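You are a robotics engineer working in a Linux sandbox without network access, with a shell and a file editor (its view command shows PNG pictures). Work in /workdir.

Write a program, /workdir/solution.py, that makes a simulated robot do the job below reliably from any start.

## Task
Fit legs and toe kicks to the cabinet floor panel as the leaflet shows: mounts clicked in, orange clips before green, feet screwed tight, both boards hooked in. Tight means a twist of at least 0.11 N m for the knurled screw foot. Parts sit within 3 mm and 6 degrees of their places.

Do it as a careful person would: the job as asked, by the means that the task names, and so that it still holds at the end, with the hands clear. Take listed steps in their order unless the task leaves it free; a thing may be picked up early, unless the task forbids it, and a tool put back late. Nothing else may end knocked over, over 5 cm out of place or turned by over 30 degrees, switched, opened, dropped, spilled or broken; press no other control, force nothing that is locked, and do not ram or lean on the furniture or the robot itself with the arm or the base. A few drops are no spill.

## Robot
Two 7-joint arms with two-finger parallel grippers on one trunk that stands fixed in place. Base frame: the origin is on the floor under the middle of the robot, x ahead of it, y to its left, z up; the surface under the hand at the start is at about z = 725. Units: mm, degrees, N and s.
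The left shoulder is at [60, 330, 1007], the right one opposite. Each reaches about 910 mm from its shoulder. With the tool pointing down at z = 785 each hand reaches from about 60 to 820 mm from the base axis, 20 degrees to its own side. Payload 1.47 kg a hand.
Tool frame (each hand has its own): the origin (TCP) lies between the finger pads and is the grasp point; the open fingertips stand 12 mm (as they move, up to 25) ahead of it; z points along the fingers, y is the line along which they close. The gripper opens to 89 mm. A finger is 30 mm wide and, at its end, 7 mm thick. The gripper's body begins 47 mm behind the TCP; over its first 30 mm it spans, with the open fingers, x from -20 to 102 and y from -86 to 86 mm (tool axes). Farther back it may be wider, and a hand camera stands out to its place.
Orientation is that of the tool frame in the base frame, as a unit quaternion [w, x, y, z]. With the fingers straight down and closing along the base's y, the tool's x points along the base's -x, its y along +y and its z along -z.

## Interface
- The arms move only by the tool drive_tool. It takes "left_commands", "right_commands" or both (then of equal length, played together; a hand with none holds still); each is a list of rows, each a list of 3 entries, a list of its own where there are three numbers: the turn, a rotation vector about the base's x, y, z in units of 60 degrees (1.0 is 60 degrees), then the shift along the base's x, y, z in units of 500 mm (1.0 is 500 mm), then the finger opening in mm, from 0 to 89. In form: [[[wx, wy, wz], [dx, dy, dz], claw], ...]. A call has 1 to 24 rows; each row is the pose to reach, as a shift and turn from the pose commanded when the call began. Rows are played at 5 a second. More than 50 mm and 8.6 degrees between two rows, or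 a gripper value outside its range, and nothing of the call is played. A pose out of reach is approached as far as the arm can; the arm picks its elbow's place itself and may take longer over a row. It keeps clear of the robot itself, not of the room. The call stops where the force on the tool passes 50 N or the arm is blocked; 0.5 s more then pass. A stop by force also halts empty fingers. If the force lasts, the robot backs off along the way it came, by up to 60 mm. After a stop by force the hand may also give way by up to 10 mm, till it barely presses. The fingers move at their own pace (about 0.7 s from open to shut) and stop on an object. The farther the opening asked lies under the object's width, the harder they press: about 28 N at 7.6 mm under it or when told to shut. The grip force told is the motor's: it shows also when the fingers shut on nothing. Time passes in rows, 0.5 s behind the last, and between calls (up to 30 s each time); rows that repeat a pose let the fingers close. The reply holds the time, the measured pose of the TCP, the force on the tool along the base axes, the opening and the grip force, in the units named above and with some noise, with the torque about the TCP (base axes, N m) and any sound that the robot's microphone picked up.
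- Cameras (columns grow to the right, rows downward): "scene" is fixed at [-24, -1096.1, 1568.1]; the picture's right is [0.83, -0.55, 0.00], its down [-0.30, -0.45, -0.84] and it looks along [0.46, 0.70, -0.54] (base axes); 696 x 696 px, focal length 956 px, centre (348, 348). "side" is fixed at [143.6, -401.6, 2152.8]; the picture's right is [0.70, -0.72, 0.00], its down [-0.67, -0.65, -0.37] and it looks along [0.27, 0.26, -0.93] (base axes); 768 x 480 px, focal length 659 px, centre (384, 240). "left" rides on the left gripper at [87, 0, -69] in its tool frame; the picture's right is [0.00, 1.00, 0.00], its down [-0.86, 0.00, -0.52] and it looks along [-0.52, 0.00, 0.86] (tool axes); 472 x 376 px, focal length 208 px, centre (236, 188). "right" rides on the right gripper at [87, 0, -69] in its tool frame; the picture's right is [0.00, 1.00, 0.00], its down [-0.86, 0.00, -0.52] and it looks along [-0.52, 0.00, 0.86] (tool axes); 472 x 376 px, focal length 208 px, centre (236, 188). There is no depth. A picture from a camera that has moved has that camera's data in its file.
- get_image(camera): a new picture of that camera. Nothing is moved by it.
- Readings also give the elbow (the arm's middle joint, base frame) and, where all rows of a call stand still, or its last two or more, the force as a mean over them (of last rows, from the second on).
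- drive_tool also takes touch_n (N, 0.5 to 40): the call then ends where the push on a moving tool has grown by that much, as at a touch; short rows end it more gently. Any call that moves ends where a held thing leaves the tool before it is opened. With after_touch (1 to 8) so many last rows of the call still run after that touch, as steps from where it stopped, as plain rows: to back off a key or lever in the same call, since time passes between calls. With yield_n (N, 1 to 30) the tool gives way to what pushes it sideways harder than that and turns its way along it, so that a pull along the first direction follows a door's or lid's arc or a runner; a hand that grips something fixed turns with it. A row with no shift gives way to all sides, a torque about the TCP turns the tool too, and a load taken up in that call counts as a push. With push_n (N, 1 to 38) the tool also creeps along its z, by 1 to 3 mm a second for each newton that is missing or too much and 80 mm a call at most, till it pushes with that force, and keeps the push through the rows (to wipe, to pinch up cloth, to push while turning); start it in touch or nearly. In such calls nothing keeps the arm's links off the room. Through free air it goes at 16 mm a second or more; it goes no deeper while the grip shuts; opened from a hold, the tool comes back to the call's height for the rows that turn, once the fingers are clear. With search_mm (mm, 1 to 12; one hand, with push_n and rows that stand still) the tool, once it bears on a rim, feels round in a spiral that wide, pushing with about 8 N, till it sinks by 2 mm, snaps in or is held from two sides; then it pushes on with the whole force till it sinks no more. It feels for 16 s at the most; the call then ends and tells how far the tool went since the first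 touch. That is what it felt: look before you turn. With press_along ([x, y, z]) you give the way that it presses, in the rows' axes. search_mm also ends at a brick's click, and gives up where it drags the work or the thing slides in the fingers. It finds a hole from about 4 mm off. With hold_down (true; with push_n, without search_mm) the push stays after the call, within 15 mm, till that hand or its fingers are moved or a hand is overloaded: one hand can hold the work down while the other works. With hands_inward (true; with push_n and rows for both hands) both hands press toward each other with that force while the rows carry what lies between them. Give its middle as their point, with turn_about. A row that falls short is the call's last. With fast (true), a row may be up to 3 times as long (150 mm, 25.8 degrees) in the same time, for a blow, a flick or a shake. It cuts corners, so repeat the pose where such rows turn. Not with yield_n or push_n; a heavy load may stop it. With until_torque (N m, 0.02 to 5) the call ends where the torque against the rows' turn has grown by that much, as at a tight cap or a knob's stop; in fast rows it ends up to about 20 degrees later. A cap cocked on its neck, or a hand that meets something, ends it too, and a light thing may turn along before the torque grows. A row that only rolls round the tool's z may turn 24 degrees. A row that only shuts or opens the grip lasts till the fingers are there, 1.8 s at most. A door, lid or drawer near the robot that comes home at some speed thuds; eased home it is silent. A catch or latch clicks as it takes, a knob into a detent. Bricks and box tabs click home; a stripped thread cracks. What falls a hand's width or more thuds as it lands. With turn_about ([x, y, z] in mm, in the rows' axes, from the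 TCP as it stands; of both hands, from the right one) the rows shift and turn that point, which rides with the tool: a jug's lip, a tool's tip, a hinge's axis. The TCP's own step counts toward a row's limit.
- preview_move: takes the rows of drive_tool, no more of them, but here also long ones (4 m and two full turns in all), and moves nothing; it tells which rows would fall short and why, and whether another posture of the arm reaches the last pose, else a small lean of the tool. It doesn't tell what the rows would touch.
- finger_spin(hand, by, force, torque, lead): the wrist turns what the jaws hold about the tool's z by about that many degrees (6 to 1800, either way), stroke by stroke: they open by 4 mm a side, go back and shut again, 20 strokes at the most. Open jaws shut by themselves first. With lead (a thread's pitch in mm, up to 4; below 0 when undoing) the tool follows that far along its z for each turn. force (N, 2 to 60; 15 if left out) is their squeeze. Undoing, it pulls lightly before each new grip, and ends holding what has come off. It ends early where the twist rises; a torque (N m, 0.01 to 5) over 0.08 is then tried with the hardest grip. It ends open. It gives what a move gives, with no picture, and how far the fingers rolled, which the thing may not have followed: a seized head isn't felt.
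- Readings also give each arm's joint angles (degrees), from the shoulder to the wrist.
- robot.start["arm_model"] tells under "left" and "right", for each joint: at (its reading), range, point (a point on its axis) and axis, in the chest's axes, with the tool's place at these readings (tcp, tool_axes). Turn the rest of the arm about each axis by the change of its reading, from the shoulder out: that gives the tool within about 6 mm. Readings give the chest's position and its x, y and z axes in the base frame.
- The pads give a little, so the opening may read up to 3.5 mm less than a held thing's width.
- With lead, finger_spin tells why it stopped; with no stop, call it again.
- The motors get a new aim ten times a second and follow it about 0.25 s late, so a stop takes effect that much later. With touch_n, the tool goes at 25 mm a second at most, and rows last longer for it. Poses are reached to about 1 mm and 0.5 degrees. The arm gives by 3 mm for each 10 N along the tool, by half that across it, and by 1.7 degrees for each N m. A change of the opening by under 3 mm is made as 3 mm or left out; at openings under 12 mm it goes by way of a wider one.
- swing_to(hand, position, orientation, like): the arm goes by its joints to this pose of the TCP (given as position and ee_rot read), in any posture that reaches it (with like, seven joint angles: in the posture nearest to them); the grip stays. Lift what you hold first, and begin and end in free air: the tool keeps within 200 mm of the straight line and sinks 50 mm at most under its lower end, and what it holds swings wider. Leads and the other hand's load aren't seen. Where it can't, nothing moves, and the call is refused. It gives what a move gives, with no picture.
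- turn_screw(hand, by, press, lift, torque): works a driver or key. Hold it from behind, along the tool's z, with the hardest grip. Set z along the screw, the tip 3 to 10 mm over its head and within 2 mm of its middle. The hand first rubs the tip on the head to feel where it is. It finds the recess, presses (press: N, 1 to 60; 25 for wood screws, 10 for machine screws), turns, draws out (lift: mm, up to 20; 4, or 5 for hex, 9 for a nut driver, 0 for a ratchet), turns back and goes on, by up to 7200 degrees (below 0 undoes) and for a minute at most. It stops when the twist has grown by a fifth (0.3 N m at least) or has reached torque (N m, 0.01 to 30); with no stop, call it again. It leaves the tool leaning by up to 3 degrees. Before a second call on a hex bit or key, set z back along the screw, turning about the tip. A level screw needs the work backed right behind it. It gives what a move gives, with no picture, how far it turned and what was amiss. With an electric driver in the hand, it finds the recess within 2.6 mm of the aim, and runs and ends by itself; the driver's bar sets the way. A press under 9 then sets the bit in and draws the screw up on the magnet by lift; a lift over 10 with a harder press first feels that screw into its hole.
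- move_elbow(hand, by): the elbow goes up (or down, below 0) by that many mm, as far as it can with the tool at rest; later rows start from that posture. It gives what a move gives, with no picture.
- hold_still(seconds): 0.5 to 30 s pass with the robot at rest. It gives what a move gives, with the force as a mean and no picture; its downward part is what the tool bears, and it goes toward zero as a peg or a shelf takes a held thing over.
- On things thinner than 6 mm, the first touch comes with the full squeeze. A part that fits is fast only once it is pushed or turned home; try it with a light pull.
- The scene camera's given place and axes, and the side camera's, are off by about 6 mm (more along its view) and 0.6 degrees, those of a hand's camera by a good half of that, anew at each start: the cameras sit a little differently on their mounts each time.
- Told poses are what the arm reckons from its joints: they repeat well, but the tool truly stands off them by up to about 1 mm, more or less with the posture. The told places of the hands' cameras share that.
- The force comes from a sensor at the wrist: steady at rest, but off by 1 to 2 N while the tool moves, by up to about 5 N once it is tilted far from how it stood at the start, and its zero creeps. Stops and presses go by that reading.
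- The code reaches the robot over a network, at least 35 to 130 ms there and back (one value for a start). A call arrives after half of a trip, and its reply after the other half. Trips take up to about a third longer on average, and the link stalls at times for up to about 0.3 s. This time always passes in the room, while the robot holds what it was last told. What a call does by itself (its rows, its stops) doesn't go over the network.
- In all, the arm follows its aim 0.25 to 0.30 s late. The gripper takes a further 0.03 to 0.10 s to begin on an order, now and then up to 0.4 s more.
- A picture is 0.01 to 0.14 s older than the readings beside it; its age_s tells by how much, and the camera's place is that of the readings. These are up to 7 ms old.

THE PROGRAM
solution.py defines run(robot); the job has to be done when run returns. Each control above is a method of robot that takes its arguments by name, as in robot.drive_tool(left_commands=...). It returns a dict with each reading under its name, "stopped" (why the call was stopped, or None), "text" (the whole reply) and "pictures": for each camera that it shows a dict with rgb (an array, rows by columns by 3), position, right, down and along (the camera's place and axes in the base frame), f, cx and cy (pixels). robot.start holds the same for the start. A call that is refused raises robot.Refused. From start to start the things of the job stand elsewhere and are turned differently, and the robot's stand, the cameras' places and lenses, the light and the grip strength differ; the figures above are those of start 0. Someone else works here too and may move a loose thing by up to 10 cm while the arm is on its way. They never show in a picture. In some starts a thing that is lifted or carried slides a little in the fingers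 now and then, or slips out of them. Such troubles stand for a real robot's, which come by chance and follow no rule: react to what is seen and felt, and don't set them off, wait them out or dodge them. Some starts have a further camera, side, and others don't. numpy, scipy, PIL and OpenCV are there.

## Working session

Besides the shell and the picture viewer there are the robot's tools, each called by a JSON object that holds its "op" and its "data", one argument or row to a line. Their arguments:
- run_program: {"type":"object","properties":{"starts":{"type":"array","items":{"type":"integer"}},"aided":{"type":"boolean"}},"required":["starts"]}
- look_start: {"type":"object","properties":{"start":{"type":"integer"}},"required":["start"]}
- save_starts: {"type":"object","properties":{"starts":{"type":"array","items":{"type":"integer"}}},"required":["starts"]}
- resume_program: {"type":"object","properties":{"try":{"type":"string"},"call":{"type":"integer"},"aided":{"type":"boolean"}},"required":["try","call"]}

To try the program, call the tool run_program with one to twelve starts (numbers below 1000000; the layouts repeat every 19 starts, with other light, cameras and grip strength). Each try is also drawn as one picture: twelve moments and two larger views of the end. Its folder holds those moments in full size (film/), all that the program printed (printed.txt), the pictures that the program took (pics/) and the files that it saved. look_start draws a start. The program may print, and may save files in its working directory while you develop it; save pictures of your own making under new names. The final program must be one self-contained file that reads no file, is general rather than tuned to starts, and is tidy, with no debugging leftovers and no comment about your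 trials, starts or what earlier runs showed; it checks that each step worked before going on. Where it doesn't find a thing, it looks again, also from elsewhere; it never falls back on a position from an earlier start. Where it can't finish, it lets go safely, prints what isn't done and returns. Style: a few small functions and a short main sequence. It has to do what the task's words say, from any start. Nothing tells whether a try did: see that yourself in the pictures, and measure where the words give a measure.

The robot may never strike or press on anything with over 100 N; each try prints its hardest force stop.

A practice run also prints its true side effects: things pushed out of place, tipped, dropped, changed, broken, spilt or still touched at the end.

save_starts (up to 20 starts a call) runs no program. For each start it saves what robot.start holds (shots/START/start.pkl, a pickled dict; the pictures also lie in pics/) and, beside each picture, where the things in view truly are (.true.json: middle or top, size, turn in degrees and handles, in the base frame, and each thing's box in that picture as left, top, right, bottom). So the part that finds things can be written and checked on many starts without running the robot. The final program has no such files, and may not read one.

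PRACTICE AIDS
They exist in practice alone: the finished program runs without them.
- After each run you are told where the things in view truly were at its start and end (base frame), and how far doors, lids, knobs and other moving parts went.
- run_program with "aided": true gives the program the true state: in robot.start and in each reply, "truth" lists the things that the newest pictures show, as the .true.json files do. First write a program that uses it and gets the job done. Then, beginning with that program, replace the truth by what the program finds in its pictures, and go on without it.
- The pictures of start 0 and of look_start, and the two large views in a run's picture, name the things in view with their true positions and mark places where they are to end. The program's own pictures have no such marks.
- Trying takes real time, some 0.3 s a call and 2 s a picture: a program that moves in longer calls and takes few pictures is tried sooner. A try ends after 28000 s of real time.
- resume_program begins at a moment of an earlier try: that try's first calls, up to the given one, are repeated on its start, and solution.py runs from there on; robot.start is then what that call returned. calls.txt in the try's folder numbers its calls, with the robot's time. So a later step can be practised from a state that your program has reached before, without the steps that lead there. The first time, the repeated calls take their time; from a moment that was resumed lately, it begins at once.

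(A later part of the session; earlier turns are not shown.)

```bash
cd /workdir && cat src/c_view.py src/d_find.py
```

```text
# ---------------------------------------------------------------- seeing

class View:
    """A picture, the pose of its camera, and the bodies known to stand in it."""

    def __init__(self, picture, screens):
        self.light = (picture['rgb'].astype('f4') / 255) ** 2.2 + .002
        self.grey = np.full(3, np.median(self.light[..., 1]))
        self.focal, self.centre = picture['f'], np.array([picture['cx'], picture['cy']]) - .5
        self.camera, self.screens = at(*picture['position']), screens
        self.camera[:3, :3] = Rotation.from_matrix(np.transpose([picture[k] for k in ('right', 'down', 'along')])).as_matrix()

    def pixels(self, points):
        """Of points in the camera's frame."""
        return self.focal * points[..., :2] / np.maximum(points[..., 2:], 1) + self.centre

    def sample(self, pixels):
        return np.maximum(cv2.remap(self.light, pixels.astype('f4'), None, cv2.INTER_CUBIC, borderMode=cv2.BORDER_REPLICATE), .002)

    def light_at(self, points):
        return self.sample(self.pixels(apply(inv(self.camera), points)))

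    def shows(self, colour, light):
        red, green, blue = np.moveaxis(np.log(light / self.grey), -1, 0)
        plain = np.maximum(np.abs(red - blue), np.abs(red - green))
        return {'black': (plain < .4) & (green < -.3), 'white': (plain < .25) & (green > 0),
                'orange': (red - green > .6) & (red - blue > 1.3), 'green': (green - red > .3) & (green - blue > .2),
                'wood': (red - blue > .2) & (green > .3)}[colour]

    def sees(self, points, bodies=()):
        pixels = self.pixels(apply(inv(self.camera), points))
        seen = (np.abs(pixels - self.centre) < self.centre - 3).all(1)
        for body in [*self.screens, *bodies]:
            seen[seen] = ~body.hides(self.camera[:3, 3], points[seen])
        return seen

    def profiles(self, edges, relative, radius):
        """For edges at a pose in the camera's frame: their pixels, their normals, and at half-pixel steps along
        each normal the contrast of the picture's edges, and how far beside that step they lie."""
        pixels = self.pixels(apply(relative, edges[:, :3]))
        along = self.pixels(apply(relative, edges[:, :3] + .1 * edges[:, 3:])) - pixels
        along /= norm(along, axis=1)[:, None] + 1e-9
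        normals, steps = along[:, ::-1] * [1, -1], np.arange(-radius - 1, radius + 1.1, .5)
        light = sum(self.sample((pixels + k * along)[:, None] + steps[:, None] * normals[:, None]) for k in (-1, 0, 1)) / 3
        contrast = 100 * norm(light[:, 2:] - light[:, :-2], axis=2) / light.mean((1, 2))[:, None] ** .7
        left, middle, right = contrast[:, :-2], contrast[:, 1:-1], contrast[:, 2:]
        beside = (left - right) / np.minimum(4 * (left + right - 2 * middle), -1e-6)
        return pixels, normals, middle * (middle >= left) * (middle > right), beside

    def match(self, edges, relative, radius):
        """The picture's nearest strong edge across each model edge: normal, offset along it, and whether one is there."""
        pixels, normals, peaks, beside = self.profiles(edges, relative, radius)
        steps = np.arange(-radius, radius + .1, .5)
        peaks = peaks * np.exp(-(steps / radius) ** 2)
        best = np.arange(len(edges)), peaks.argmax(1)
        return normals, (pixels * normals).sum(1) + steps[best[1]] + beside[best], peaks[best] > 6


def adjust(sightings, relative, spread, radii):
    """The parameters x, near zero within their spread, that lay each (view, edges) at relative(x, view) on its picture."""
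    spread = np.array(spread, float)
    free, x = np.diag(spread)[spread > 0], np.zeros(len(spread))
    for radius in radii:
        matches = [view.match(edges, relative(x, view), radius) for view, edges in sightings]

        def misses(x):
            return np.concatenate([((view.pixels(apply(relative(x, view), edges[:, :3])) * normals).sum(1) - offsets)[found]
                                   for (view, edges), (normals, offsets, found) in zip(sightings, matches)])
        miss, step = misses(x), np.zeros(len(free))
        slopes = np.transpose([(misses(x + 1e-4 * axis) - miss) / 1e-4 for axis in free])
        for _ in range(5):
            weighted = slopes.T / (1 + ((miss + slopes @ step) / max(.3, radius / 4)) ** 2)
            step = -np.linalg.solve(weighted @ slopes + np.eye(len(free)), weighted @ miss + x[spread > 0] / spread[spread > 0])
        x = x + step @ free
    return x


def grain(light):
    """The direction of a picture's edges (doubled angle), each counting up to one."""
    gx, gy = (cv2.Sobel(light ** .3, -1, k, 1 - k, scale=5) for k in (1, 0))
    xx, yy, xy = (cv2.transform(product, np.ones((1, 3))) for product in (gx * gx, gy * gy, gx * gy))
    return np.dstack([xx - yy, 2 * xy]) / (xx + yy + 1)[..., None]


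def grain_of(tangents):
    """What grain() gives for edges that run that way."""
    return np.stack([tangents[..., 1] ** 2 - tangents[..., 0] ** 2, -2 * tangents[..., 0] * tangents[..., 1]], -1)


def plan_view(views, bodies, colour, grid):
    """What the views agree on over a level grid of points: the grain, and that colour."""
    total, count, coarse = 0, .5, grid[::4, ::4]
    for view in views:
        seen = view.sees(coarse.reshape(-1, 3), bodies).reshape(coarse.shape[:2]).astype('f4')
        seen = cv2.resize(cv2.erode(seen, np.ones((2, 2))), grid.shape[1::-1])[..., None]
        light = view.light_at(grid)
        total, count = total + seen * np.dstack([grain(light), view.shows(colour, light)]), count + seen
    return cv2.GaussianBlur(total / count, (0, 0), .7)


# ---------------------------------------------------------------- finding things

def rim(body):
    """The edges by which a body is known from above."""
    edges = body.edges
    if body.kind == 'leaflet':
        return edges[body.shape.edges[:, 0] < .1]
    return edges[(edges[:, 2] - edges[:, 2].min() > .7 * np.ptp(edges[:, 2])) & (np.abs(edges[:, 5]) < .5)]


def face(body):
    """Points of a body that show its colour from above."""
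    if body.kind == 'leaflet':
        return apply(body.pose, body.shape.edges[:, :3] * [0, .98, 1])
    points = body.skin(3)
    points = points[points[:, 2] > np.percentile(points[:, 2], 97) - 1]
    return points[::1 + len(points) // 300]


def sightings(edges, views, bodies):
    found = [(view, edges[view.sees(edges[:, :3], bodies)]) for view in views]
    return [(view, seen) for view, seen in found if len(seen) > 8]


def offset(edges, views, bodies, frame, spread, radii):
    """The shift and turn that lays these edges on the pictures; spread is the doubt about them in that frame."""
    def moved(x):
        return frame @ rigid(x[:3], x[3:]) @ inv(frame)
    seen = sightings(edges, views, bodies)
    return moved(adjust(seen, lambda x, view: inv(view.camera) @ moved(x), spread, radii)) if seen else np.eye(4)


def refined(body, views, bodies, radii=(4, 3, 2, 2)):
    """A copy of a resting body, moved to where the pictures show it."""
    spread = 5, 5, 2 * ('board' in body.kind and len(views) > 1), 0, 0, 5
    return Body(body.kind, offset(rim(body), views, [*bodies, body], at(*body.middle), spread, radii) @ body.pose)


def levelled(view, shift, point):
    """That shift, carried on along the line of sight till the point is back at its height."""
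    ray = apply(shift, point) - view.camera[:3, 3]
    return at(*ray * (point - apply(shift, point))[2] / ray[2]) @ shift


def hits(view, edges):
    """Which of these edges the picture shows right there."""
    normals, places, found = view.match(edges, inv(view.camera), 2)
    return found & (np.abs((view.pixels(apply(inv(view.camera), edges[:, :3])) * normals).sum(1) - places) < .9)


def evidence(body, views, bodies):
    """How well the pictures bear out a body's rim, along and across, and its colour: 0 to 1, or nan if too little shows."""
    edges, points, shown, along, tints = rim(body), face(body), [], [], []
    for view, seen in sightings(edges, views, [*bodies, body]):
        shown += list(hits(view, seen))
        along += list(np.abs(seen[:, 3:] @ edges[0, 3:]) > .7)
        tints += list(view.shows(KINDS[body.kind][1], view.light_at(points[None]))[0, view.sees(points, bodies)])
    shown, along = np.array(shown, bool), np.array(along, bool)
    if len(shown) < .3 * len(edges) or min(sum(along), sum(~along)) < 6:
        return np.full(3, np.nan)
    return np.array([*(sum(shown[way]) / (3 + sum(way)) for way in (along, ~along)), 2 * sum(tints) / (1 + len(tints))])


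def traced(edges, view):
    """Those of these edges that the picture shows, laid exactly on it."""
    edges = carried(inv(view.camera), edges[view.sees(edges[:, :3])])
    normals, places, found = view.match(edges, np.eye(4), 2)
    edges[:, :2] += normals * ((places - (view.pixels(edges[:, :3]) * normals).sum(1)) * edges[:, 2] / view.focal)[:, None]
    return carried(view.camera, edges[found])


def slide(view, edges, frame, depth):
    """How a held part with these edges has slid down, by up to depth, and turned about y of that frame."""
    radius = norm(edges[:, :3] - frame[:3, 3], axis=1).max()
    x, z, turn = np.mgrid[-4:5:2, -int(depth):3, -25:26].reshape(3, -1) * [[1], [1], [50 / radius]]
    moves = np.tile(np.eye(4), (len(x), 1, 1))
    moves[:, :3, :3], moves[:, 0, 3], moves[:, 2, 3] = Rotation.from_euler('y', turn[:, None], degrees=True).as_matrix(), x, z
    likely = np.abs(x) < 1 + np.abs(turn) / 3
    moves, odds = frame @ moves[likely] @ inv(frame), (1 - np.abs(turn) / 150 - .07 * (np.hypot(z, turn) > 0))[likely]
    pixels, ahead = (view.pixels(apply(inv(view.camera) @ moves, edges[:, :3] + k * edges[:, 3:])) for k in (0, 1))
    seen = cv2.remap(cv2.GaussianBlur(grain(view.light), (0, 0), .7), pixels.astype('f4'), None, cv2.INTER_LINEAR)
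    scores = (seen * grain_of((ahead - pixels) / norm(ahead - pixels, axis=2, keepdims=True))).sum(2).mean(1)
    log('slide', six(inv(frame) @ moves[np.argmax(scores * odds)] @ frame)[[0, 2, 4]], scores[np.argmax(scores * odds)].round(2), scores[odds.argmax()].round(2), '!!' * int(odds.argmax() != np.argmax(scores * odds)))  #dbg
    return moves[np.argmax(scores * odds)]


def candidates(model, views, bodies, centre, reach, count, yaws=None):
    """Copies of a body that rests over the origin, moved to where its rim and colour suit the pictures best."""
    edges, tinted = rim(model), face(model)
    points = np.r_[edges[:, :3], tinted]
    radius, (heights, level) = norm(points[:, :2], axis=1).max(), np.unique(points[:, 2].round(), return_inverse=True)
    pitch = 2 if radius < 100 else 4
    pad = int(radius / pitch) + 2
    xs, ys = np.meshgrid(*[centre[k] + pitch * np.arange(-(reach[k] // pitch) - pad, reach[k] // pitch + pad + 1.) for k in (0, 1)])
    tall = [body for body in bodies if 'board' in body.kind]
    field = np.dstack([plan_view(views, tall, KINDS[model.kind][1], np.dstack([xs, ys, 0 * xs + z])) for z in heights])
    best, turn = -1, 0
    for yaw in np.arange(*(yaws or (0, model.shape.period + .1)), np.degrees(1.5 * pitch / radius)):
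        column, row = (apply(at(yaw=yaw), points)[:, :2] / pitch + pad).round().astype(int).T
        grains = grain_of(apply(at(yaw=yaw), edges[:, 3:]))
        template = np.zeros((2 * pad + 1, 2 * pad + 1, len(heights), 3), 'f4')
        np.add.at(template, (row, column, level), np.r_[np.c_[grains, np.zeros(len(edges))] / len(edges),
                                                        np.tile([0, 0, .4 / len(tinted)], (len(tinted), 1))])
        score = cv2.matchTemplate(field, template.reshape(*template.shape[:2], -1), cv2.TM_CCORR)
        best, turn = np.maximum(best, score), np.where(score > best, yaw, turn)
    for body in bodies:
        cells = ((body.skin(2)[:, 1::-1] - [ys[pad, 0], xs[0, pad]]) / pitch).round().astype(int)
        best[tuple(cells[((cells >= 0) & (cells < best.shape)).all(1)].T)] = -1
    for _ in range(count):
        row, column = np.unravel_index(best.argmax(), best.shape)
        cv2.circle(best, (int(column), int(row)), 20 // pitch, -1, -1)
        for flip in {0, 180 * (model.shape.period == 360 and not yaws)}:
            yield Body(model.kind, at(xs[0, column + pad], ys[row + pad, 0], 0, turn[row, column] + flip) @ model.pose)


def overlap(a, b):
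    return b.shape.contains(apply(inv(b.pose), np.r_[a.skin(8), [a.middle]])).any() or norm(a.middle - b.middle) < 25


def find(model, count, views, bodies, centre, reach, yaws=None, least=.45):
    """Up to count bodies like the model, within reach (x, y) of that centre and clear of the known bodies."""
    trials = [refined(body, views, bodies) for body in candidates(model, views, bodies, centre, reach, count + 4, yaws)]
    found, scores = [], np.nan_to_num([evidence(body, views, bodies).min() for body in trials])
    log('find', model.kind, [(round(scores[i], 2), *trials[i].pose[:2, 3].round()) for i in np.argsort(-scores)[:count + 2]])  #dbg
    for index in np.argsort(-scores):
        if scores[index] > least and not any(overlap(trials[index], other) for other in [*bodies, *found]):
            found.append(trials[index])
    return found[:count]


def attitudes(kind):
    """Poses at all the leans and turns in which a dropped part can come to rest."""
    shape = KINDS[kind][0]
    step = min(12, 700 / norm(shape.high - shape.low))
    for tilt in range(0, {'mount': 181, 'foot': 181, 'leg': 121}.get(kind, 1 if 'board' in kind else 91), 10):
        turns = np.arange(0, shape.period or 1, 15 if tilt % 180 else step)
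        for turn, yaw in itertools.product(turns, np.arange(0, 360 if tilt % 180 else 1, step)):
            yield at(yaw=yaw) @ rigid(turn=(0, tilt, 0)) @ at(yaw=turn)


def stray_candidates(kind, views, bodies, centre, count):
    """The poses in which a part of this kind, lying anyhow near that centre, suits the pictures best."""
    shape, relief, pitch = KINDS[kind][0], Relief(bodies, 2), 4
    middle, low = (shape.low + shape.high) / 2, np.array([*centre - 240, TABLE])
    grid = low + pitch * np.mgrid[:121, :121, :45].transpose(3, 2, 1, 0)
    field = np.array([plan_view(views, bodies, KINDS[kind][1], level) for level in grid], 'f4') * [1, 1, .5]
    field *= (grid[..., 2] > relief.under(grid[0]) + 2)[..., None]
    places, found = grid[0, 40:81, 40:81].reshape(-1, 3), []
    edges, inner = (points[::1 + len(points) // 150] for points in (shape.edges, shape.skin(8)))
    for pose in attitudes(kind):
        pose = pose @ at(*-middle)
        shown = carried(pose, edges[~shape.hides(1000 * pose[2, :3], edges[:, :3])])
        points = apply(pose, inner) * [.85, .85, 1]
        heights = (relief.under(points, places[:, :2]) - points[:, 2]).max(1)
        spots = np.c_[places[:, :2], heights]
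        cells = [((a / pitch).round() @ [1, 121, 121 ** 2]).astype(int) for a in (spots - low, shown[:, :3])]
        weights = np.c_[grain_of(shown[:, 3:]), np.ones(len(shown))].astype('f4') / len(shown)
        scores = field.reshape(-1, 3).take(cells[0][:, None] + cells[1], 0, mode='clip').reshape(len(spots), -1) @ weights.ravel()
        found.append((scores.max(), at(*spots[scores.argmax()]) @ pose))
    chosen = []
    for _, pose in sorted(found, key=lambda entry: -entry[0]):
        if len(chosen) < count and all(norm((pose - other)[:3, 2:] * [50, 1]) > 14 for other in chosen):
            chosen.append(pose)
    return chosen


def settled(body, views, bodies):
    """A copy of a body, shifted and turned every way to suit the pictures, and how well they bear it out."""
    for radii in (6, 5, 4), (3, 3, 2, 2):
        body = Body(body.kind, offset(body.edges, views, [*bodies, body], at(*body.middle), (4, 4, 4, 9, 9, 9), radii) @ body.pose)
    shown = [hit for view, seen in sightings(body.edges, views, [*bodies, body]) for hit in hits(view, seen)]
    return body, sum(shown) / (len(shown) + 100)
```

```bash
cd /workdir && cat src/e_hand.py src/f_bench.py src/z_debug.py
```

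```text
# ---------------------------------------------------------------- one arm

def paces(poses, step):
    """How many rows each pose lies from the one before it."""
    turns = Rotation.from_matrix((inv(poses[:-1]) @ poses[1:])[:, :3, :3]).magnitude()
    return np.maximum(norm(np.diff(poses[:, :3, 3], axis=0), axis=1) / step, np.degrees(turns) / 7.5)


class Hand:
    """An arm with its gripper and camera. Rows count from the pose last commanded, which is kept as aim."""

    def __init__(self, robot, side):
        self.robot, self.side, self.reply = robot, side, robot.start
        self.shoulder = np.add(robot.start['chest position'], robot.start['arm_model'][side]['point'][1])
        self.aim, self.opening, self.parked, self.heard = self.pose, OPEN, False, ''
        self.held, self.marks = None, None  # a body in the tool's frame, and in its own frame the edges that show
        self.camera_error, self.cast = np.eye(4), np.ones(3)

    def read(self, name):
        return np.array(self.reply[f'{self.side}_{name}'])

    @property
    def pose(self):
        pose = at(*self.read('position'))
        pose[:3, :3] = Rotation.from_quat(np.roll(self.read('ee_rot'), -1)).as_matrix()
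        return pose

    @property
    def skin(self):
        return np.r_[hand_skin(int(self.read('opening'))), self.held.skin(10)] if self.held else hand_skin(self.opening)

    def bearing(self, pose):
        """The direction from the shoulder to the wrist, and how far the hand is twisted from it."""
        direction = heading(apply(pose, np.array([0, 0, -WRIST])) - self.shoulder)
        return direction, (heading(pose[:3, 1]) - direction + 270) % 360 - 180

    def stretch(self, pose):
        """The distance that upper arm and forearm have to span."""
        x, y, z = np.einsum('...i,...ij->j...', self.shoulder - pose[..., :3, 3], pose[..., :3, :3])
        return np.hypot(z + WRIST, np.hypot(x, y) - 76)

    def reaches(self, pose, limit=630):
        return 260 < self.stretch(pose) < limit and abs(self.bearing(pose)[1]) < 135

    def way(self, start, goal, shares):
        """The poses at these shares of the way. The wrist goes straight, and never twists through its stop."""
        spin = sum(self.bearing(goal)) - sum(self.bearing(start))
        first, last = start @ at(z=-WRIST), goal @ at(z=-WRIST)
        last[:3, :3] = at(yaw=-spin)[:3, :3] @ last[:3, :3]
        wrists = np.array([part_way(first, last, share) for share in shares])
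        wrists[:, :3, :3] = [at(yaw=share * spin)[:3, :3] for share in shares] @ wrists[:, :3, :3]
        return wrists @ at(z=WRIST)

    def between(self, start, goal, step=42):
        count = int(10 * paces(self.way(start, goal, np.linspace(0, 1, 11)), step).max()) + 1
        return list(self.way(start, goal, np.arange(1, count + 1) / count))

    def rows(self, poses):
        rows, turn = [], np.zeros(3)
        for pose in poses:
            short = turn_of(pose @ inv(self.aim))
            turn = min(short, short * (1 - 360 / max(norm(short), 1)), key=lambda t: norm(t - turn) + (norm(short) < 1) * norm(t))
            rows.append([list(turn / 60), list((pose - self.aim)[:3, 3] / 500), float(self.opening)])
        return {f'{self.side}_commands': rows}

    def can_follow(self, poses):
        return 'would fall short' not in self.robot.preview_move(**self.rows(poses))['text']

    def drive(self, poses, **options):
        """Plays the poses. Tells whether they ran to their end."""
        self.parked = False
        poses = poses if 'fast' in options else self.between(self.aim, poses[0]) + poses[1:]
        for first in range(0, len(poses), 24):
            self.reply = self.robot.drive_tool(**self.rows(poses[first:first + 24]), **options)
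            self.aim = self.pose if self.reply['stopped'] or 'push_n' in options else poses[first:first + 24][-1]
            self.heard += self.reply.get('heard') or ''
            log_call(self, len(poses), options)  #dbg
            if self.held and self.read('opening') < 6:
                raise Mishap(f'a {self.held.kind} slipped out of the fingers')
            if self.reply['stopped']:
                return False
        return True

    def move(self, poses, **options):
        """Plays poses that lie in free air."""
        arrived, miss = self.drive(poses, **options), inv(self.aim) @ self.pose
        off = max(norm(miss[:3, 3]), 1.5 * norm(turn_of(miss)))
        self.aim = part_way(self.aim, self.pose, .35 if off < 1.5 else 1)
        if not arrived or off > 15:
            raise Mishap(f'the {self.side} hand was held up')

    def glide(self, goal, step=42):
        self.move(self.between(self.aim, goal, step))

    def lower(self, goal, force, step=5):
        """Goes slowly toward goal till it touches something. Tells how far above goal it ended."""
        self.drive(self.between(self.aim, goal, step), touch_n=force)
        return self.pose[2, 3] - goal[2, 3]

    def grip(self, opening):
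        self.opening = opening
        self.drive([self.aim])

    def rest(self):
        self.reply = self.robot.hold_still(seconds=.5)

    def swing(self, pose, joints):
        turn = np.roll(Rotation.from_matrix(pose[:3, :3]).as_quat(), 1)
        self.reply = self.robot.swing_to(hand=self.side, position=pose[:3, 3].tolist(), orientation=turn.tolist(), like=list(joints))
        self.aim = self.pose
        log_call(self, 0, 'swing')  #dbg

    def park(self):
        home = at(450, 1.4 * self.shoulder[1], TABLE + 275) @ tool(0, 15)
        if self.aim[2, 3] < home[2, 3] - 30:
            self.glide(home)
        if not self.parked:
            self.swing(home, [0, 0, 0, 115, 0, 60, 0])
        self.parked = True

    def look(self):
        self.rest()
        screens = [Body(int(self.read('opening')), self.pose)]
        view = View(self.robot.get_image(camera=self.side)['pictures'][self.side],
                    screens + ([Body(self.held.kind, self.pose @ self.held.pose)] if self.held else []))
        view.hand = self
        return self.corrected(view, self.camera_error, self.cast)

    @staticmethod
    def corrected(view, camera_error, cast):
        view.camera, view.grey = view.camera @ camera_error, view.grey * cast
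        return view


# ---------------------------------------------------------------- the bench

class Bench:
    """Both hands, and all that is known to stand on the bench."""

    def __init__(self, robot):
        self.hands = [Hand(robot, 'left'), Hand(robot, 'right')]
        self.panel, self.fixtures, self.loose = None, [], []
        self.filled = {}  # for each filled slot, its part's pose on the panel

    @property
    def work(self):
        return [self.panel, *(Body(slot.kind, self.panel.pose @ pose) for slot, pose in self.filled.items())]

    @property
    def bodies(self):
        return [*self.work, *self.fixtures, *self.loose]

    @property
    def ceiling(self):
        """The height above which only the leaflet is in the way."""
        return max(TABLE + 105, *(body.skin(50)[:, 2].max() for body in self.work)) + 22

    def use(self, hand):
        for other in without(self.hands, hand):
            other.park()

    def missing(self, kind):
        wanted = [slot for slot in SLOTS if slot.kind == kind and slot not in self.filled]
        return len(wanted) - sum(body.kind == kind for body in [*self.loose, *(hand.held for hand in self.hands if hand.held)])


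def views_from(bench, hand, stations):
    """Pictures from high stations (x, y, yaw, tilt); one that is out of reach is drawn in toward the shoulder."""
    bench.use(hand)
    views = []
    for x, y, yaw, tilt in stations:
        place = np.array([x, y, TABLE + 255.])
        poses = [at(*place + share * (hand.shoulder - place)) @ tool(yaw, tilt) for share in np.arange(0, .4, .02)]
        for pose in list(filter(hand.reaches, poses))[:1]:
            hand.glide(pose)
            views.append(hand.look())
    return views


def find_panel(bench):
    views = []
    for x, y, tilt in (520, 130, 20), (620, 260, 30), (420, 260, 10):
        for hand, sign in zip(bench.hands, (1, -1)):
            views += views_from(bench, hand, [(x, sign * y, 0, tilt)])
        for panel in find(Body('panel', at(z=TABLE)), 1, views, [], (620, 0), (220, 350), (-40, 40), least=.15):
            return panel, views
    raise Mishap('the panel was not found')


def calibrate(bench, views):
    """Finds, from pictures of the bare panel, its place and how each hand's camera sits and tints."""
    panel, nudge = bench.panel, lambda x: rigid(x[:3], x[3:])

    def error(x, hand):
        return nudge(x[6 * bench.hands.index(hand):][:6])

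    def moved(x):
        return panel.pose @ nudge(x[12:]) @ inv(panel.pose)
    x = adjust(sightings(rim(panel), views, [panel]), lambda x, view: inv(view.camera @ error(x, view.hand)) @ moved(x),
               [4, 4, 4, .4, .4, .4] * 2 + [10, 10, 0, 0, 0, 3], (8, 8, 6, 4, 3, 2, 2))
    panel.pose = moved(x) @ panel.pose
    for hand in bench.hands:
        own, points = [view for view in views if view.hand is hand], face(panel)
        light = np.vstack([view.light_at(points[None])[0, view.sees(points)] for view in own])
        hand.camera_error, hand.cast = error(x, hand), np.median(light / light[:, 1:2], 0) / [1.2, 1, .78]
        for view in own:
            hand.corrected(view, hand.camera_error, hand.cast)
    log('calibrate', x.round(2), panel.pose[:3, 3].round(1), [hand.cast.round(2) for hand in bench.hands])  #dbg


def tour(bench, stations):
    """Pictures by each hand over its own half of the bench; the stations count from the panel, for the left half."""
    x0, y0 = bench.panel.pose[:2, 3]
    return [view for hand, sign in zip(bench.hands, (1, -1)) for view in
            views_from(bench, hand, [(x0 + x, y0 + sign * y, sign * yaw, tilt) for x, y, yaw, tilt in stations])]


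TOURS = [[(-190, 400, 0, 15), (-60, 400, 0, 20), (70, 400, 0, 30), (70, 150, 0, 30), (-60, 150, 0, 20), (-190, 150, 0, 15)],
         [(-150, 480, 0, 15), (40, 480, 0, 35), (40, 290, 0, 35), (-150, 290, 0, 15), (-150, 40, 0, 15), (40, 40, 0, 35)],
         [(-120, 330, 90, 10), (30, 330, 70, 20), (30, 220, -70, 20), (-120, 220, -90, 10)]]


def find_parts(bench, views):
    centre = bench.panel.pose[:2, 3] + [50, -20]
    for kind in KINDS:
        if bench.missing(kind):
            bench.loose += find(Body(kind, at(z=TABLE)), bench.missing(kind), views, bench.bodies, centre, (290, 530))


def find_fixtures(bench, views):
    x, y = bench.panel.pose[:2, 3]
    leaflet = next(candidates(Body('leaflet', rigid((0, 0, TABLE), (0, 30, 0))), views, [], (x + 230, y), (130, 200), 1, (-20, 20)))
    stands = find(Body('stand', at(z=TABLE)), 2, views, bench.bodies, (x, y), (150, 500), least=.55)
    stands += [Body('stand', raised(body.pose, TABLE - body.pose[2, 3])) for body in bench.loose if body.pose[2, 3] > TABLE + 2]
    return [refined(leaflet, views, bench.loose), *stands, Body('next bay', at(x, y + 505, TABLE))]


def find_all(bench, views):
    """Finds the loose parts and the fixtures in these pictures, and takes more while parts are missing."""
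    find_parts(bench, views)
    bench.fixtures = find_fixtures(bench, views)
    for stations in TOURS[1:]:
        if any(map(bench.missing, KINDS)):
            views += tour(bench, stations)
            find_parts(bench, views)
    log_bench(bench)  #dbg


def survey(bench):
    """Finds the panel and everything round it."""
    for hand in bench.hands:
        hand.park()
    bench.panel, views = find_panel(bench)
    views += tour(bench, [(-40, 20, 50, 20), (-60, 20, -120, 0)]) + tour(bench, TOURS[0])
    save(views, 'survey')  #dbg
    calibrate(bench, views)
    find_all(bench, views)


import pickle, time, traceback, copy
np.set_printoptions(linewidth=250, suppress=True, legacy='1.25')
MISHAPS = 5
LOG = {'n': 0, 't': 0, 'file': None, 'saves': 0, 't0': time.time()}


def log(*words):
    if LOG['file'] is None:
        LOG['file'] = open('log.txt', 'w')
    print(f"{LOG['n']:4d} {LOG['t']:6.1f}", *words, file=LOG['file'], flush=True)


def brief(pose):
    return np.r_[pose[:3, 3], heading(pose[:3, 0]), np.degrees(np.arccos(np.clip(pose[2, 2], -1, 1)))].round(1)


def six(pose):
    return np.r_[pose[:3, 3], turn_of(pose)].round(2)


def log_call(hand, count, options):
    r = hand.reply
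    log('   .', hand.side[0], count, options or '', hand.read('position'), 'F', hand.read('wrist_force'), 'T', hand.read('wrist_torque'), 'o', hand.read('opening'),
        'q', hand.read('joint angles').round().astype(int), (r['stopped'] or '')[:60], r.get('heard') or '', *[k for k in r if 'reach' in k])


def log_bench(bench):
    for b in bench.bodies:
        log('body', b.kind, brief(b.pose), b.middle.round())
    save_state(bench)


def save_state(bench):
    hands = [{k: v for k, v in h.__dict__.items() if k not in ('robot', 'reply', 'held')} | {'held': h.held and (h.held.kind, h.held.pose)} for h in bench.hands]
    pack = lambda bodies: [(b.kind, b.pose) for b in bodies]
    pickle.dump(dict(hands=hands, panel=bench.panel.pose, fixtures=pack(bench.fixtures), loose=pack(bench.loose),
                     filled={SLOTS.index(s): p for s, p in bench.filled.items()}), open(f"state{LOG['n']:04d}.pkl", 'wb'))


def load_state(bench, state):
    for h, d in zip(bench.hands, state['hands']):
        h.__dict__.update(d)
        h.held = d['held'] and Body(*d['held'])
    bench.panel, bench.filled = Body('panel', state['panel']), {SLOTS[i]: p for i, p in state['filled'].items()}
    bench.fixtures, bench.loose = ([Body(*b) for b in state[k]] for k in ('fixtures', 'loose'))


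def save(views, tag, **more):
    rows = [dict(rgb=(255 * (v.light - .002).clip(0) ** (1 / 2.2)).round().astype('u1'), side=v.hand.side, focal=v.focal, centre=v.centre, camera=v.camera, grey=v.grey,
                 screens=[(b.kind, b.pose) for b in v.screens]) for v in views]
    pickle.dump(dict(views=rows, **more), open(f"{tag}{LOG['n']:04d}.pkl", 'wb'))


class Counted:
    def __init__(self, robot):
        self.robot, self.start, self.Refused = robot, robot.start, robot.Refused

    def __getattr__(self, name):
        def call(**arguments):
            reply = getattr(self.robot, name)(**arguments)
            LOG['n'] += 1
            LOG['t'] = reply.get('time_s', LOG['t'])
            if name == 'preview_move' and 'fall short' in reply['text']:
                log('preview', reply['text'][:200].replace('\n', ' '))
            return reply
        return call


def debug_run(robot, main):
    try:
        main(Counted(robot))
    except Exception:
        log(traceback.format_exc())
        print(traceback.format_exc().splitlines()[-1])
    log('end', 'real', round(time.time() - LOG['t0']), 'cpu', round(time.process_time()))
```

```bash
cd /workdir && cat src/g_plan.py src/h_act.py
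```

```text
# ---------------------------------------------------------------- planning

@dataclass(eq=False)
class Grasp:
    """The TCP's pose in a part's frame. Only a firm grasp serves for fitting the part."""
    pose: np.ndarray
    width: float
    tilt: float
    cost: float
    firm: bool

    @property
    def opening(self):
        return int(self.width) + 10


CLIP_GRIPS = [((0, 180), 40, (0, 0), (3, 14), 0), ((0, 180), 40, (0, 0), (6, 14), .5),
              ((90, 270), 64.6, (12.3, 0), (3, 14), 1), ((90, 270), 64.6, (12.3, 0), (6, 14), 1.5),
              ((45, 225), 56.6, (-3, -3), (3, 14), 5), ((135, 315), 56.6, (-3, 3), (3, 14), 5)]
BOARD_GRIPS = [((0, 180), 12, (0, 0), (62, 100), 0), ((0, 180), 12, (0, 0), (76, 100), .7)]
GRIPS = {  # the hand's yaws, the width, the middle, the heights between which the pads bear, and the cost
    'mount': [(range(0, 360, 90), 40, (0, 0), (8.5, 30), 0), (range(45, 360, 90), 56.6, (0, 0), (8.5, 30), 5)],
    'leg': [(range(0, 360, 90), 30, (0, 0), (34, 60), 0), (range(0, 360, 90), 30, (0, 0), (50, 75), .7),
            (range(0, 360, 15), 16, (0, 0), (77.5, 95), 3)],
    'orange clip': CLIP_GRIPS,
    'green clip': CLIP_GRIPS,
    'foot': [(range(0, 360, 15), 47, (0, 0), (21, 37), 0)],
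    'long board': BOARD_GRIPS,
    'short board': BOARD_GRIPS,
}


def grasp_pose(tilt, width, heights):
    """The pose at which the pads reach down to the lower height and bear evenly about the z axis."""
    pad = apply(tool(0, tilt), Shape(box(30, 1, np.array([-22, 0]) + finger_reach(width)), 1000).skin(1))
    lift = heights[0] - pad[:, 2].min()
    return at(-pad[pad[:, 2] + lift < heights[1], 0].mean(), 0, lift) @ tool(0, tilt)


@cache
def grasps(kind):
    found = []
    for (yaws, width, middle, heights, cost), tilt in itertools.product(GRIPS[kind], range(-20, 61, 10)):
        first = grasp_pose(tilt, width, heights)
        for yaw in yaws:
            grasp = Grasp(at(*middle, yaw=yaw) @ first, width, tilt, cost + abs(tilt) / (40 if tilt > 0 else 10), cost < 3)
            if not KINDS[kind][0].contains(apply(grasp.pose, hand_skin(grasp.opening))).any():
                found.append(grasp)
    return found


def strain(hand, pose, opening, lift, reliefs):
    """What it costs to take the hand down to this pose from that much higher; infinite if it cannot be done."""
    stretch = max(hand.stretch(pose), hand.stretch(raised(pose, lift)))
    if stretch > 645 or not hand.reaches(pose, 645) or not reliefs[0].clear(pose, hand_skin(opening)):
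        return np.inf
    return (hand.bearing(pose)[1] / 130) ** 2 + max(0, stretch - 625) / 6 + 2 * (not reliefs[1].clear(pose, hand_skin(opening)))


def holds(bench, pose, choices, reliefs):
    """The cost of each (hand, grasp) that can hold a part at this pose."""
    lift = bench.ceiling - pose[2, 3]
    costs = {(hand, grasp): strain(hand, pose @ grasp.pose, grasp.opening, lift, reliefs) for hand, grasp in choices}
    return {choice: cost for choice, cost in costs.items() if cost < np.inf}


def reliefs_of(bodies):
    return Relief(bodies, 3), Relief(bodies, 8)


@dataclass(eq=False)
class Move:
    """A part carried to a goal: into its slot, with that turn about the seat, or else onto the table."""
    cost: float
    hand: Hand
    grasp: Grasp
    part: Body
    goal: np.ndarray
    turn: object = None


def spots(bench, kind, bodies):
    """Free places on the table, beside the panel, for a part of this kind."""
    relief, (x0, y0) = Relief(bodies, 22), bench.panel.pose[:2, 3]
    poses = [at(x0 + x, y0 + side * y, TABLE, yaw) for x in range(-130, 100, 55) for y in range(215, 400, 45)
             for side in (1, -1) for yaw in range(0, KINDS[kind][0].period or 1, 45)]
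    skin = KINDS[kind][0].skin(12)
    return [pose for pose in poses if relief.clear(pose, skin) and apply(pose, skin)[:, 0].min() > x0 - 175]


def pickups(bench, part, bodies):
    choices = itertools.product(bench.hands, grasps(part.kind))
    return {choice: cost + choice[1].cost for choice, cost in holds(bench, part.pose, choices, reliefs_of(without(bodies, part))).items()}


def cheapest(costs, count):
    return dict(sorted(costs.items(), key=lambda item: item[1])[:count])


def set_downs(bench, part, picks, onward=None):
    """Moves of a part to the table; with onward (costs by hand and grasp), only to where one of these can take it up."""
    bodies = without(bench.bodies, part)
    reliefs, moves = reliefs_of(bodies), []
    for spot in spots(bench, part.kind, bodies):
        later = [cost + onward[choice] for choice, cost in holds(bench, spot, onward, reliefs).items()] if onward else [0]
        if later:
            moves += [Move(4 + picks[choice] + cost + min(later) + apart(spot, part.pose) / 500, *choice, part, spot)
                      for choice, cost in holds(bench, spot, cheapest(picks, 12), reliefs).items()]
    return moves


def fittings(bench, slot):
    """For each (hand, grasp) that can fill the slot, its cost and its turn about the seat."""
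    choices = [(hand, grasp) for hand in bench.hands for grasp in grasps(slot.kind) if grasp.firm]
    reliefs, found, period = reliefs_of(bench.bodies), {}, KINDS[slot.kind][0].period or 30
    for turn in range(0, 360, period):
        for choice, cost in holds(bench, bench.panel.pose @ slot.seat @ at(yaw=turn), choices, reliefs).items():
            found[choice] = min(found.get(choice, (np.inf, 0)), (cost + (choice[1].tilt / 16) ** 2, turn))
    return found


def clearings(bench, parts):
    """Moves that take away a neighbour which keeps the hands from one of these parts."""
    return [move for part in parts for other in without(bench.loose, part)
            if apart(part.pose, other.pose) < 330 and pickups(bench, part, without(bench.bodies, other))
            for move in set_downs(bench, other, pickups(bench, other, bench.bodies))
            if apart(move.goal, part.pose) > max(220, apart(other.pose, part.pose) + 60)]


def plan(bench, slot):
    """The moves that bring a part into this slot or nearer to it, best first."""
    parts, fits = [part for part in bench.loose if part.kind == slot.kind], fittings(bench, slot)
    picks = {part: pickups(bench, part, bench.bodies) for part in parts}
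    moves = [Move(cost + fits[choice][0], *choice, part, bench.panel.pose @ slot.seat @ at(yaw=fits[choice][1]), fits[choice][1])
             for part in parts for choice, cost in picks[part].items() if choice in fits]
    if fits and all(move.cost > 8 for move in moves):
        onward = cheapest({choice: cost + choice[1].cost for choice, (cost, _) in fits.items()}, 24)
        moves += [move for part in parts if picks[part] for move in set_downs(bench, part, picks[part], onward)]
    return sorted(moves or clearings(bench, parts), key=lambda move: move.cost)


def aloft(bench, pose, points, least=-np.inf):
    """That pose, raised (by least at least) till the lowest of its points just clears everything."""
    return raised(pose, max(least, bench.ceiling - apply(pose, points)[:, 2].min()))


def route(bench, hand, goal):
    """Poses that lead the raised hand to above goal, round the leaflet if need be."""
    relief, points, step = Relief(bench.fixtures, 8), hand.skin, 22 if hand.held else 42
    paths = [[aloft(bench, pose, points, 0) for pose in hand.between(hand.aim, aloft(bench, goal, points), step, bow)]
             for bow in (0, 50, 100, 160)]
    return min(paths, key=lambda path: sum(not relief.clear(pose, points) for pose in path))


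def feasible(bench, move):
    """Asks the robot whether the arm can do the whole move."""
    hand, take, leave = move.hand, move.part.pose @ move.grasp.pose, move.goal @ move.grasp.pose
    over_take, over_leave = (raised(pose @ move.grasp.pose, bench.ceiling - pose[2, 3]) for pose in (move.part.pose, move.goal))
    first, second = hand.between(hand.aim, over_take), hand.between(over_take, over_leave)
    bench.use(hand)
    return hand.can_follow([*first[:-1:4], over_take, take, over_take, *second[:-1:4], over_leave, leave][-24:])


# ---------------------------------------------------------------- looking closely

def trueness(bench, view):
    """Notes where the work stands now. Returns what is left: the error of this view's height and lean."""
    edges = np.vstack([body.edges for body in bench.work])
    seen = offset(edges, [view], bench.bodies, bench.panel.pose, (5, 5, 1, .3, .3, 2), (8, 6, 4, 3, 2, 2)) @ bench.panel.pose
    log('panel', six(inv(bench.panel.pose) @ seen))  #dbg
    bench.panel.pose = at(*seen[:2, 3], TABLE, heading(seen[:3, 0]))
    return seen @ inv(bench.panel.pose)


def check_held(hand, view):
    """Notes how the part sits in the fingers."""
    part, frame = view.screens[1], at(*hand.pose[:3, 3], heading(hand.pose[:3, 1]) - 90)
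    part.pose = slide(view, part, frame) @ part.pose
    shift = offset(part.edges, [view], [], frame, (2, .7, .05, .2, .3, .3), (3, 2, 2))
    log('held', six(inv(frame) @ shift @ frame))  #dbg
    part.pose = shift @ part.pose
    hand.held.pose = inv(hand.pose) @ part.pose


def seated_pose(bench, slot, move):
    """Takes a picture of the held part and of what takes it. Returns the hand's pose with the part in its seat."""
    view = move.hand.look()
    save([view], 'seat', slot=SLOTS.index(slot), turn=move.turn, pose=move.hand.pose, held=move.hand.held.pose, panel=bench.panel.pose)  #dbg
    check_held(move.hand, view)
    error = trueness(bench, view)
    view.camera = inv(error) @ view.camera
    part = Body(slot.kind, bench.panel.pose @ slot.seat @ at(yaw=move.turn))
    edges = np.vstack([body.edges for body in bench.work if body.kind == slot.host])
    near = norm(edges[:, :2] - part.pose[:2, 3], axis=1) < norm(part.shape.high[:2]) + 20
    near &= edges[:, 2] > edges[near, 2].max() - 25
    play = offset(edges[near], [view], bench.bodies, at(*edges[near, :3].mean(0)), (.5, .5, 0, 0, 0, .5), (3, 2, 2))
    log('host', six(inv(part.pose) @ play @ part.pose))  #dbg
    return error @ play @ part.pose @ inv(move.hand.held.pose)


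def check_around(bench, view, place):
    """Makes sure that the loose things near a place still stand where they were seen."""
    for body in bench.loose:
        if apart(body.pose, place) < 200:
            others = without(bench.bodies, body)
            now = refined(body, [view], others)
            score = evidence(now, [view], others)
            log('around', body.kind, body.pose[:2, 3].round(), six(inv(body.pose) @ now.pose)[[0, 1, 5]], score.round(2), '*' * int(apart(body.pose, place) < 3))  #dbg
            if score[:2].mean() < .3:
                raise Mishap(f'a {body.kind} has been moved')


# ---------------------------------------------------------------- handling parts

def rise(bench, hand):
    goal = aloft(bench, hand.aim, hand.skin, 0)
    if goal[2, 3] > hand.aim[2, 3] + 2:
        hand.glide(goal, 20)


def travel(bench, hand, goal):
    bench.use(hand)
    rise(bench, hand)
    hand.move(route(bench, hand, goal))


def check_grip(hand, grasp):
    if abs(hand.read('opening') - grasp.width) > 4:
        raise Mishap('the part is not in the fingers')


def take_hold(hand, grasp):
    hand.grip(0)
    check_grip(hand, grasp)


def pick(bench, move):
    hand, part = move.hand, move.part
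    hand.opening = move.grasp.opening
    travel(bench, hand, part.pose @ move.grasp.pose)
    for height in np.ptp(part.skin(50)[:, 2]) + 10, 0:
        view = hand.look()
        save([view], 'pick', part=(part.kind, part.pose))  #dbg
        check_around(bench, view, part.pose)
        part.pose = refined(part, [view], without(bench.bodies, part)).pose
        goal = part.pose @ move.grasp.pose
        hand.glide(raised(goal, hand.aim[2, 3] - goal[2, 3]))
        if hand.lower(raised(goal, min(height, hand.aim[2, 3] - goal[2, 3])), 5) > 2.5:
            raise Mishap(f'something lies in the way to a {part.kind}')
    take_hold(hand, move.grasp)
    bench.loose.remove(part)
    hand.held = Body(part.kind, inv(move.grasp.pose))
    log('picked', six(inv(goal) @ hand.pose))  #dbg
    rise(bench, hand)


def let_go(bench, move):
    """Opens the fingers, drops whatever push the arm still has, and rises."""
    hand = move.hand
    hand.grip(move.grasp.opening)
    hand.held = None
    hand.swing(raised(hand.pose, 4), hand.read('joint angles'))
    rise(bench, hand)


def set_down(bench, move):
    hand = move.hand
    travel(bench, hand, move.goal @ inv(hand.held.pose))
    view = hand.look()
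    check_held(hand, view)
    check_around(bench, view, move.goal)
    goal = move.goal @ inv(hand.held.pose)
    hand.glide(aloft(bench, goal, hand.skin))
    if not 1 < hand.lower(raised(goal, -12), 4) < 35:
        raise Mishap(f'the {move.part.kind} did not come down on the table')
    log('SETDOWN', round(hand.pose[2, 3] - goal[2, 3], 1))  #dbg
    bench.loose.append(Body(move.part.kind, move.goal))
    let_go(bench, move)


def sink(bench, slot, move):
    """Lowers the part into its seat. Where it meets a rim, it is lifted and aimed anew, a little wider each time."""
    hand = move.hand
    for attempt in range(16):
        beside = .3 * max(0, attempt - 1) ** .5 * np.array([np.cos(2.4 * attempt), np.sin(2.4 * attempt)])
        seated = at(*beside) @ seated_pose(bench, slot, move)
        hand.glide(raised(seated, max(hand.aim[2, 3] - seated[2, 3], slot.rims[0] + 4 if attempt == 0 else 0)), 5)
        height = hand.lower(raised(seated, -3), 6, 2.6) - 3
        log('PECK', slot.kind, attempt, 'IN' if height < 3.5 else 'out', round(height, 1), six(inv(seated) @ raised(hand.pose, -height))[[0, 1, 3, 4, 5]], hand.side, move.grasp.tilt)  #dbg
        check_grip(hand, move.grasp)
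        if height < 3.5:
            return
        if height > slot.rims[0] - 4:
            hand.held.pose = inv(hand.pose) @ raised(hand.pose @ hand.held.pose, slot.rims[0] - height)
        hand.glide(raised(hand.aim, 6), 5)
    raise Mishap(f'the {slot.kind} would not go in')


def click(hand):
    for force in 26, 30, 34:
        hand.drive([hand.aim] * 12, push_n=force, yield_n=2, press_along=[0, 0, -1])
        if 'snap' in (hand.reply.get('heard') or ''):
            return
    raise Mishap('the mount did not click in')


def insert(bench, slot, move):
    hand = move.hand
    travel(bench, hand, move.goal @ inv(hand.held.pose))
    seated = seated_pose(bench, slot, move)
    hand.glide(aloft(bench, seated, hand.skin))
    if hand.lower(raised(seated, slot.rims[0] + 7), 5) > 2:
        hand.glide(raised(hand.aim, 7))
    sink(bench, slot, move)
    if slot.kind == 'mount':
        click(hand)
    bench.filled[slot] = slot.seat
    let_go(bench, move)
    view = hand.look()
    save([view], 'after', slot=SLOTS.index(slot))  #dbg
    trueness(bench, view)
    *others, part = bench.work
    now = refined(part, [view], others)
    log('AFTER', slot.kind, six(inv(part.pose) @ now.pose), evidence(now, [view], others).round(2))  #dbg


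# ---------------------------------------------------------------- screwing a foot tight

def strokes(bench, slot):
    """The runs of poses (in the foot's frame) through which a hand can turn this foot clockwise, best first."""
    foot, found = bench.panel.pose @ bench.filled[slot], []
    reliefs = reliefs_of([body for body in bench.bodies if apart(body.pose, foot) > 5])
    for hand, grasp in itertools.product(bench.hands, {grasp.tilt: grasp for grasp in grasps('foot') if grasp.tilt >= 0}.values()):
        facing = heading(foot[:3, 3] - hand.shoulder) - heading((foot @ grasp.pose)[:3, 1]) - 90
        poses = [at(z=PITCH * (yaw - 120) / 360, yaw=facing + yaw) @ grasp.pose for yaw in range(120, -121, -8)]
        for fits, run in itertools.groupby(poses, lambda pose: strain(hand, foot @ pose, grasp.opening, 25, reliefs) < 2):
            run = list(run)
            if fits and len(run) > 4:
                found.append((hand, grasp, run))
    return sorted(found, key=lambda entry: entry[1].tilt / 3 - len(entry[2]))


def turn_foot(hand, grasp, foot, poses):
    """One stroke. Returns the index of the pose that it got to, and the twist (N m) that the fingers then let go of."""
    def twist():
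        return (hand.read('wrist_torque') + np.cross(hand.pose[:3, 3] - foot[:3, 3], hand.read('wrist_force')) / 1000)[2]
    take_hold(hand, grasp)
    hand.drive([foot @ pose for pose in poses[1:]], until_torque=.1)
    reached, held = np.argmin([norm(turn_of(inv(foot @ pose) @ hand.pose)) for pose in poses]), twist()
    hand.grip(grasp.opening)
    return reached, held - twist()


def tighten(bench, slot):
    foot = bench.panel.pose @ bench.filled[slot]
    for hand, grasp, poses in strokes(bench, slot):
        bench.use(hand)
        if hand.can_follow([*hand.between(hand.aim, foot @ poses[0])[::4], *(foot @ pose for pose in poses[::3])]):
            break
    else:
        raise Mishap('no hand can turn the foot')
    log('SWEEP', hand.side, grasp.tilt, 8 * len(poses) - 8, 0)  #dbg
    hand.opening = grasp.opening
    travel(bench, hand, foot @ poses[0])
    error = trueness(bench, hand.look())
    foot = error @ bench.panel.pose @ bench.filled[slot]
    hand.glide(aloft(bench, foot @ poses[0], hand.skin))
    if hand.lower(foot @ poses[0], 5) > 2.5:
        raise Mishap('something lies in the way to the foot')
    for _ in range(80):
        reached, twist = turn_foot(hand, grasp, foot, poses)
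        foot, bench.filled[slot] = (raised(pose, poses[reached][2, 3] - poses[0][2, 3]) for pose in (foot, bench.filled[slot]))
        log('STROKE', reached * 8, round(bench.filled[slot][2, 3], 1), round(twist, 3))  #dbg
        if twist > TIGHT:
            bench.filled[slot] = raised(slot.seat, -THREAD)
            return rise(bench, hand)
        if bench.filled[slot][2, 3] < slot.seat[2, 3] - THREAD - 5:
            break
        hand.move([foot @ pose for pose in poses[:max(reached, 1):2][::-1]], fast=True)
    raise Mishap('the foot does not get tight')


# ---------------------------------------------------------------- the job

def resurvey(bench):
    """Finds everything anew."""
    views = tour(bench, TOURS[0])
    edges = np.vstack([body.edges for body in bench.work])
    bench.panel.pose = offset(edges, views, bench.work, bench.panel.pose, (9, 9, 0, 0, 0, 4), (12, 8, 6, 4, 3, 2)) @ bench.panel.pose
    bench.loose, bench.fixtures = [], []
    find_all(bench, views)
    save(views, 'resurveyall')  #dbg
    assert not any(map(bench.missing, KINDS)), 'LOST ' + str([k for k in KINDS if bench.missing(k)])  #dbg


def recover(bench, move):
    """Frees the hands, looks at everything anew, and sets down what is still held."""
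    for hand in bench.hands:
        hand.rest()
        if not hand.held or hand.read('opening') < 5:
            hand.held = None
            hand.grip(max(hand.opening, min(OPEN, int(hand.read('opening')) + 10)))
        hand.swing(raised(hand.pose, 4), hand.read('joint angles'))
        rise(bench, hand)
    resurvey(bench)
    if move and move.hand.held:
        set_down(bench, min(set_downs(bench, move.part, {(move.hand, move.grasp): 0}), key=lambda move: move.cost))


def fill(bench, slot):
    """Brings a part into the slot, by way of the table if need be, and makes it fast."""
    move, troubled = None, False
    for _ in range(10):
        try:
            if troubled:
                recover(bench, move)
            troubled = False
            if slot not in bench.filled:
                move = next((move for move in plan(bench, slot)[:30] if feasible(bench, move)), None)
                if not move:
                    raise Mishap(f'no {slot.kind} can be reached')
                log('MOVE', SLOTS.index(slot), move.part.kind, brief(move.part.pose), move.hand.side, move.grasp.tilt, move.grasp.width, move.turn, round(move.cost, 1))  #dbg
                pick(bench, move)
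                if move.turn is None:
                    set_down(bench, move)
                    continue
                insert(bench, slot, move)
            if slot.kind == 'foot':
                save_state(bench)  #dbg
                tighten(bench, slot)
            save_state(bench)  #dbg
            return
        except Mishap as mishap:
            log('MISHAP', mishap)  #dbg
            print('!', mishap, LOG['n'])  #dbg
            troubled = True
            LOG['mishaps'] = LOG.get('mishaps', 0) + 1  #dbg
            if LOG['mishaps'] > MISHAPS: raise  #dbg
    raise Mishap(f'a {slot.kind} could not be fitted')


def run(robot):
    bench = Bench(robot)
    survey(bench)
    for slot in SLOTS:
        fill(bench, slot)
    for hand in bench.hands:
        hand.park()
```

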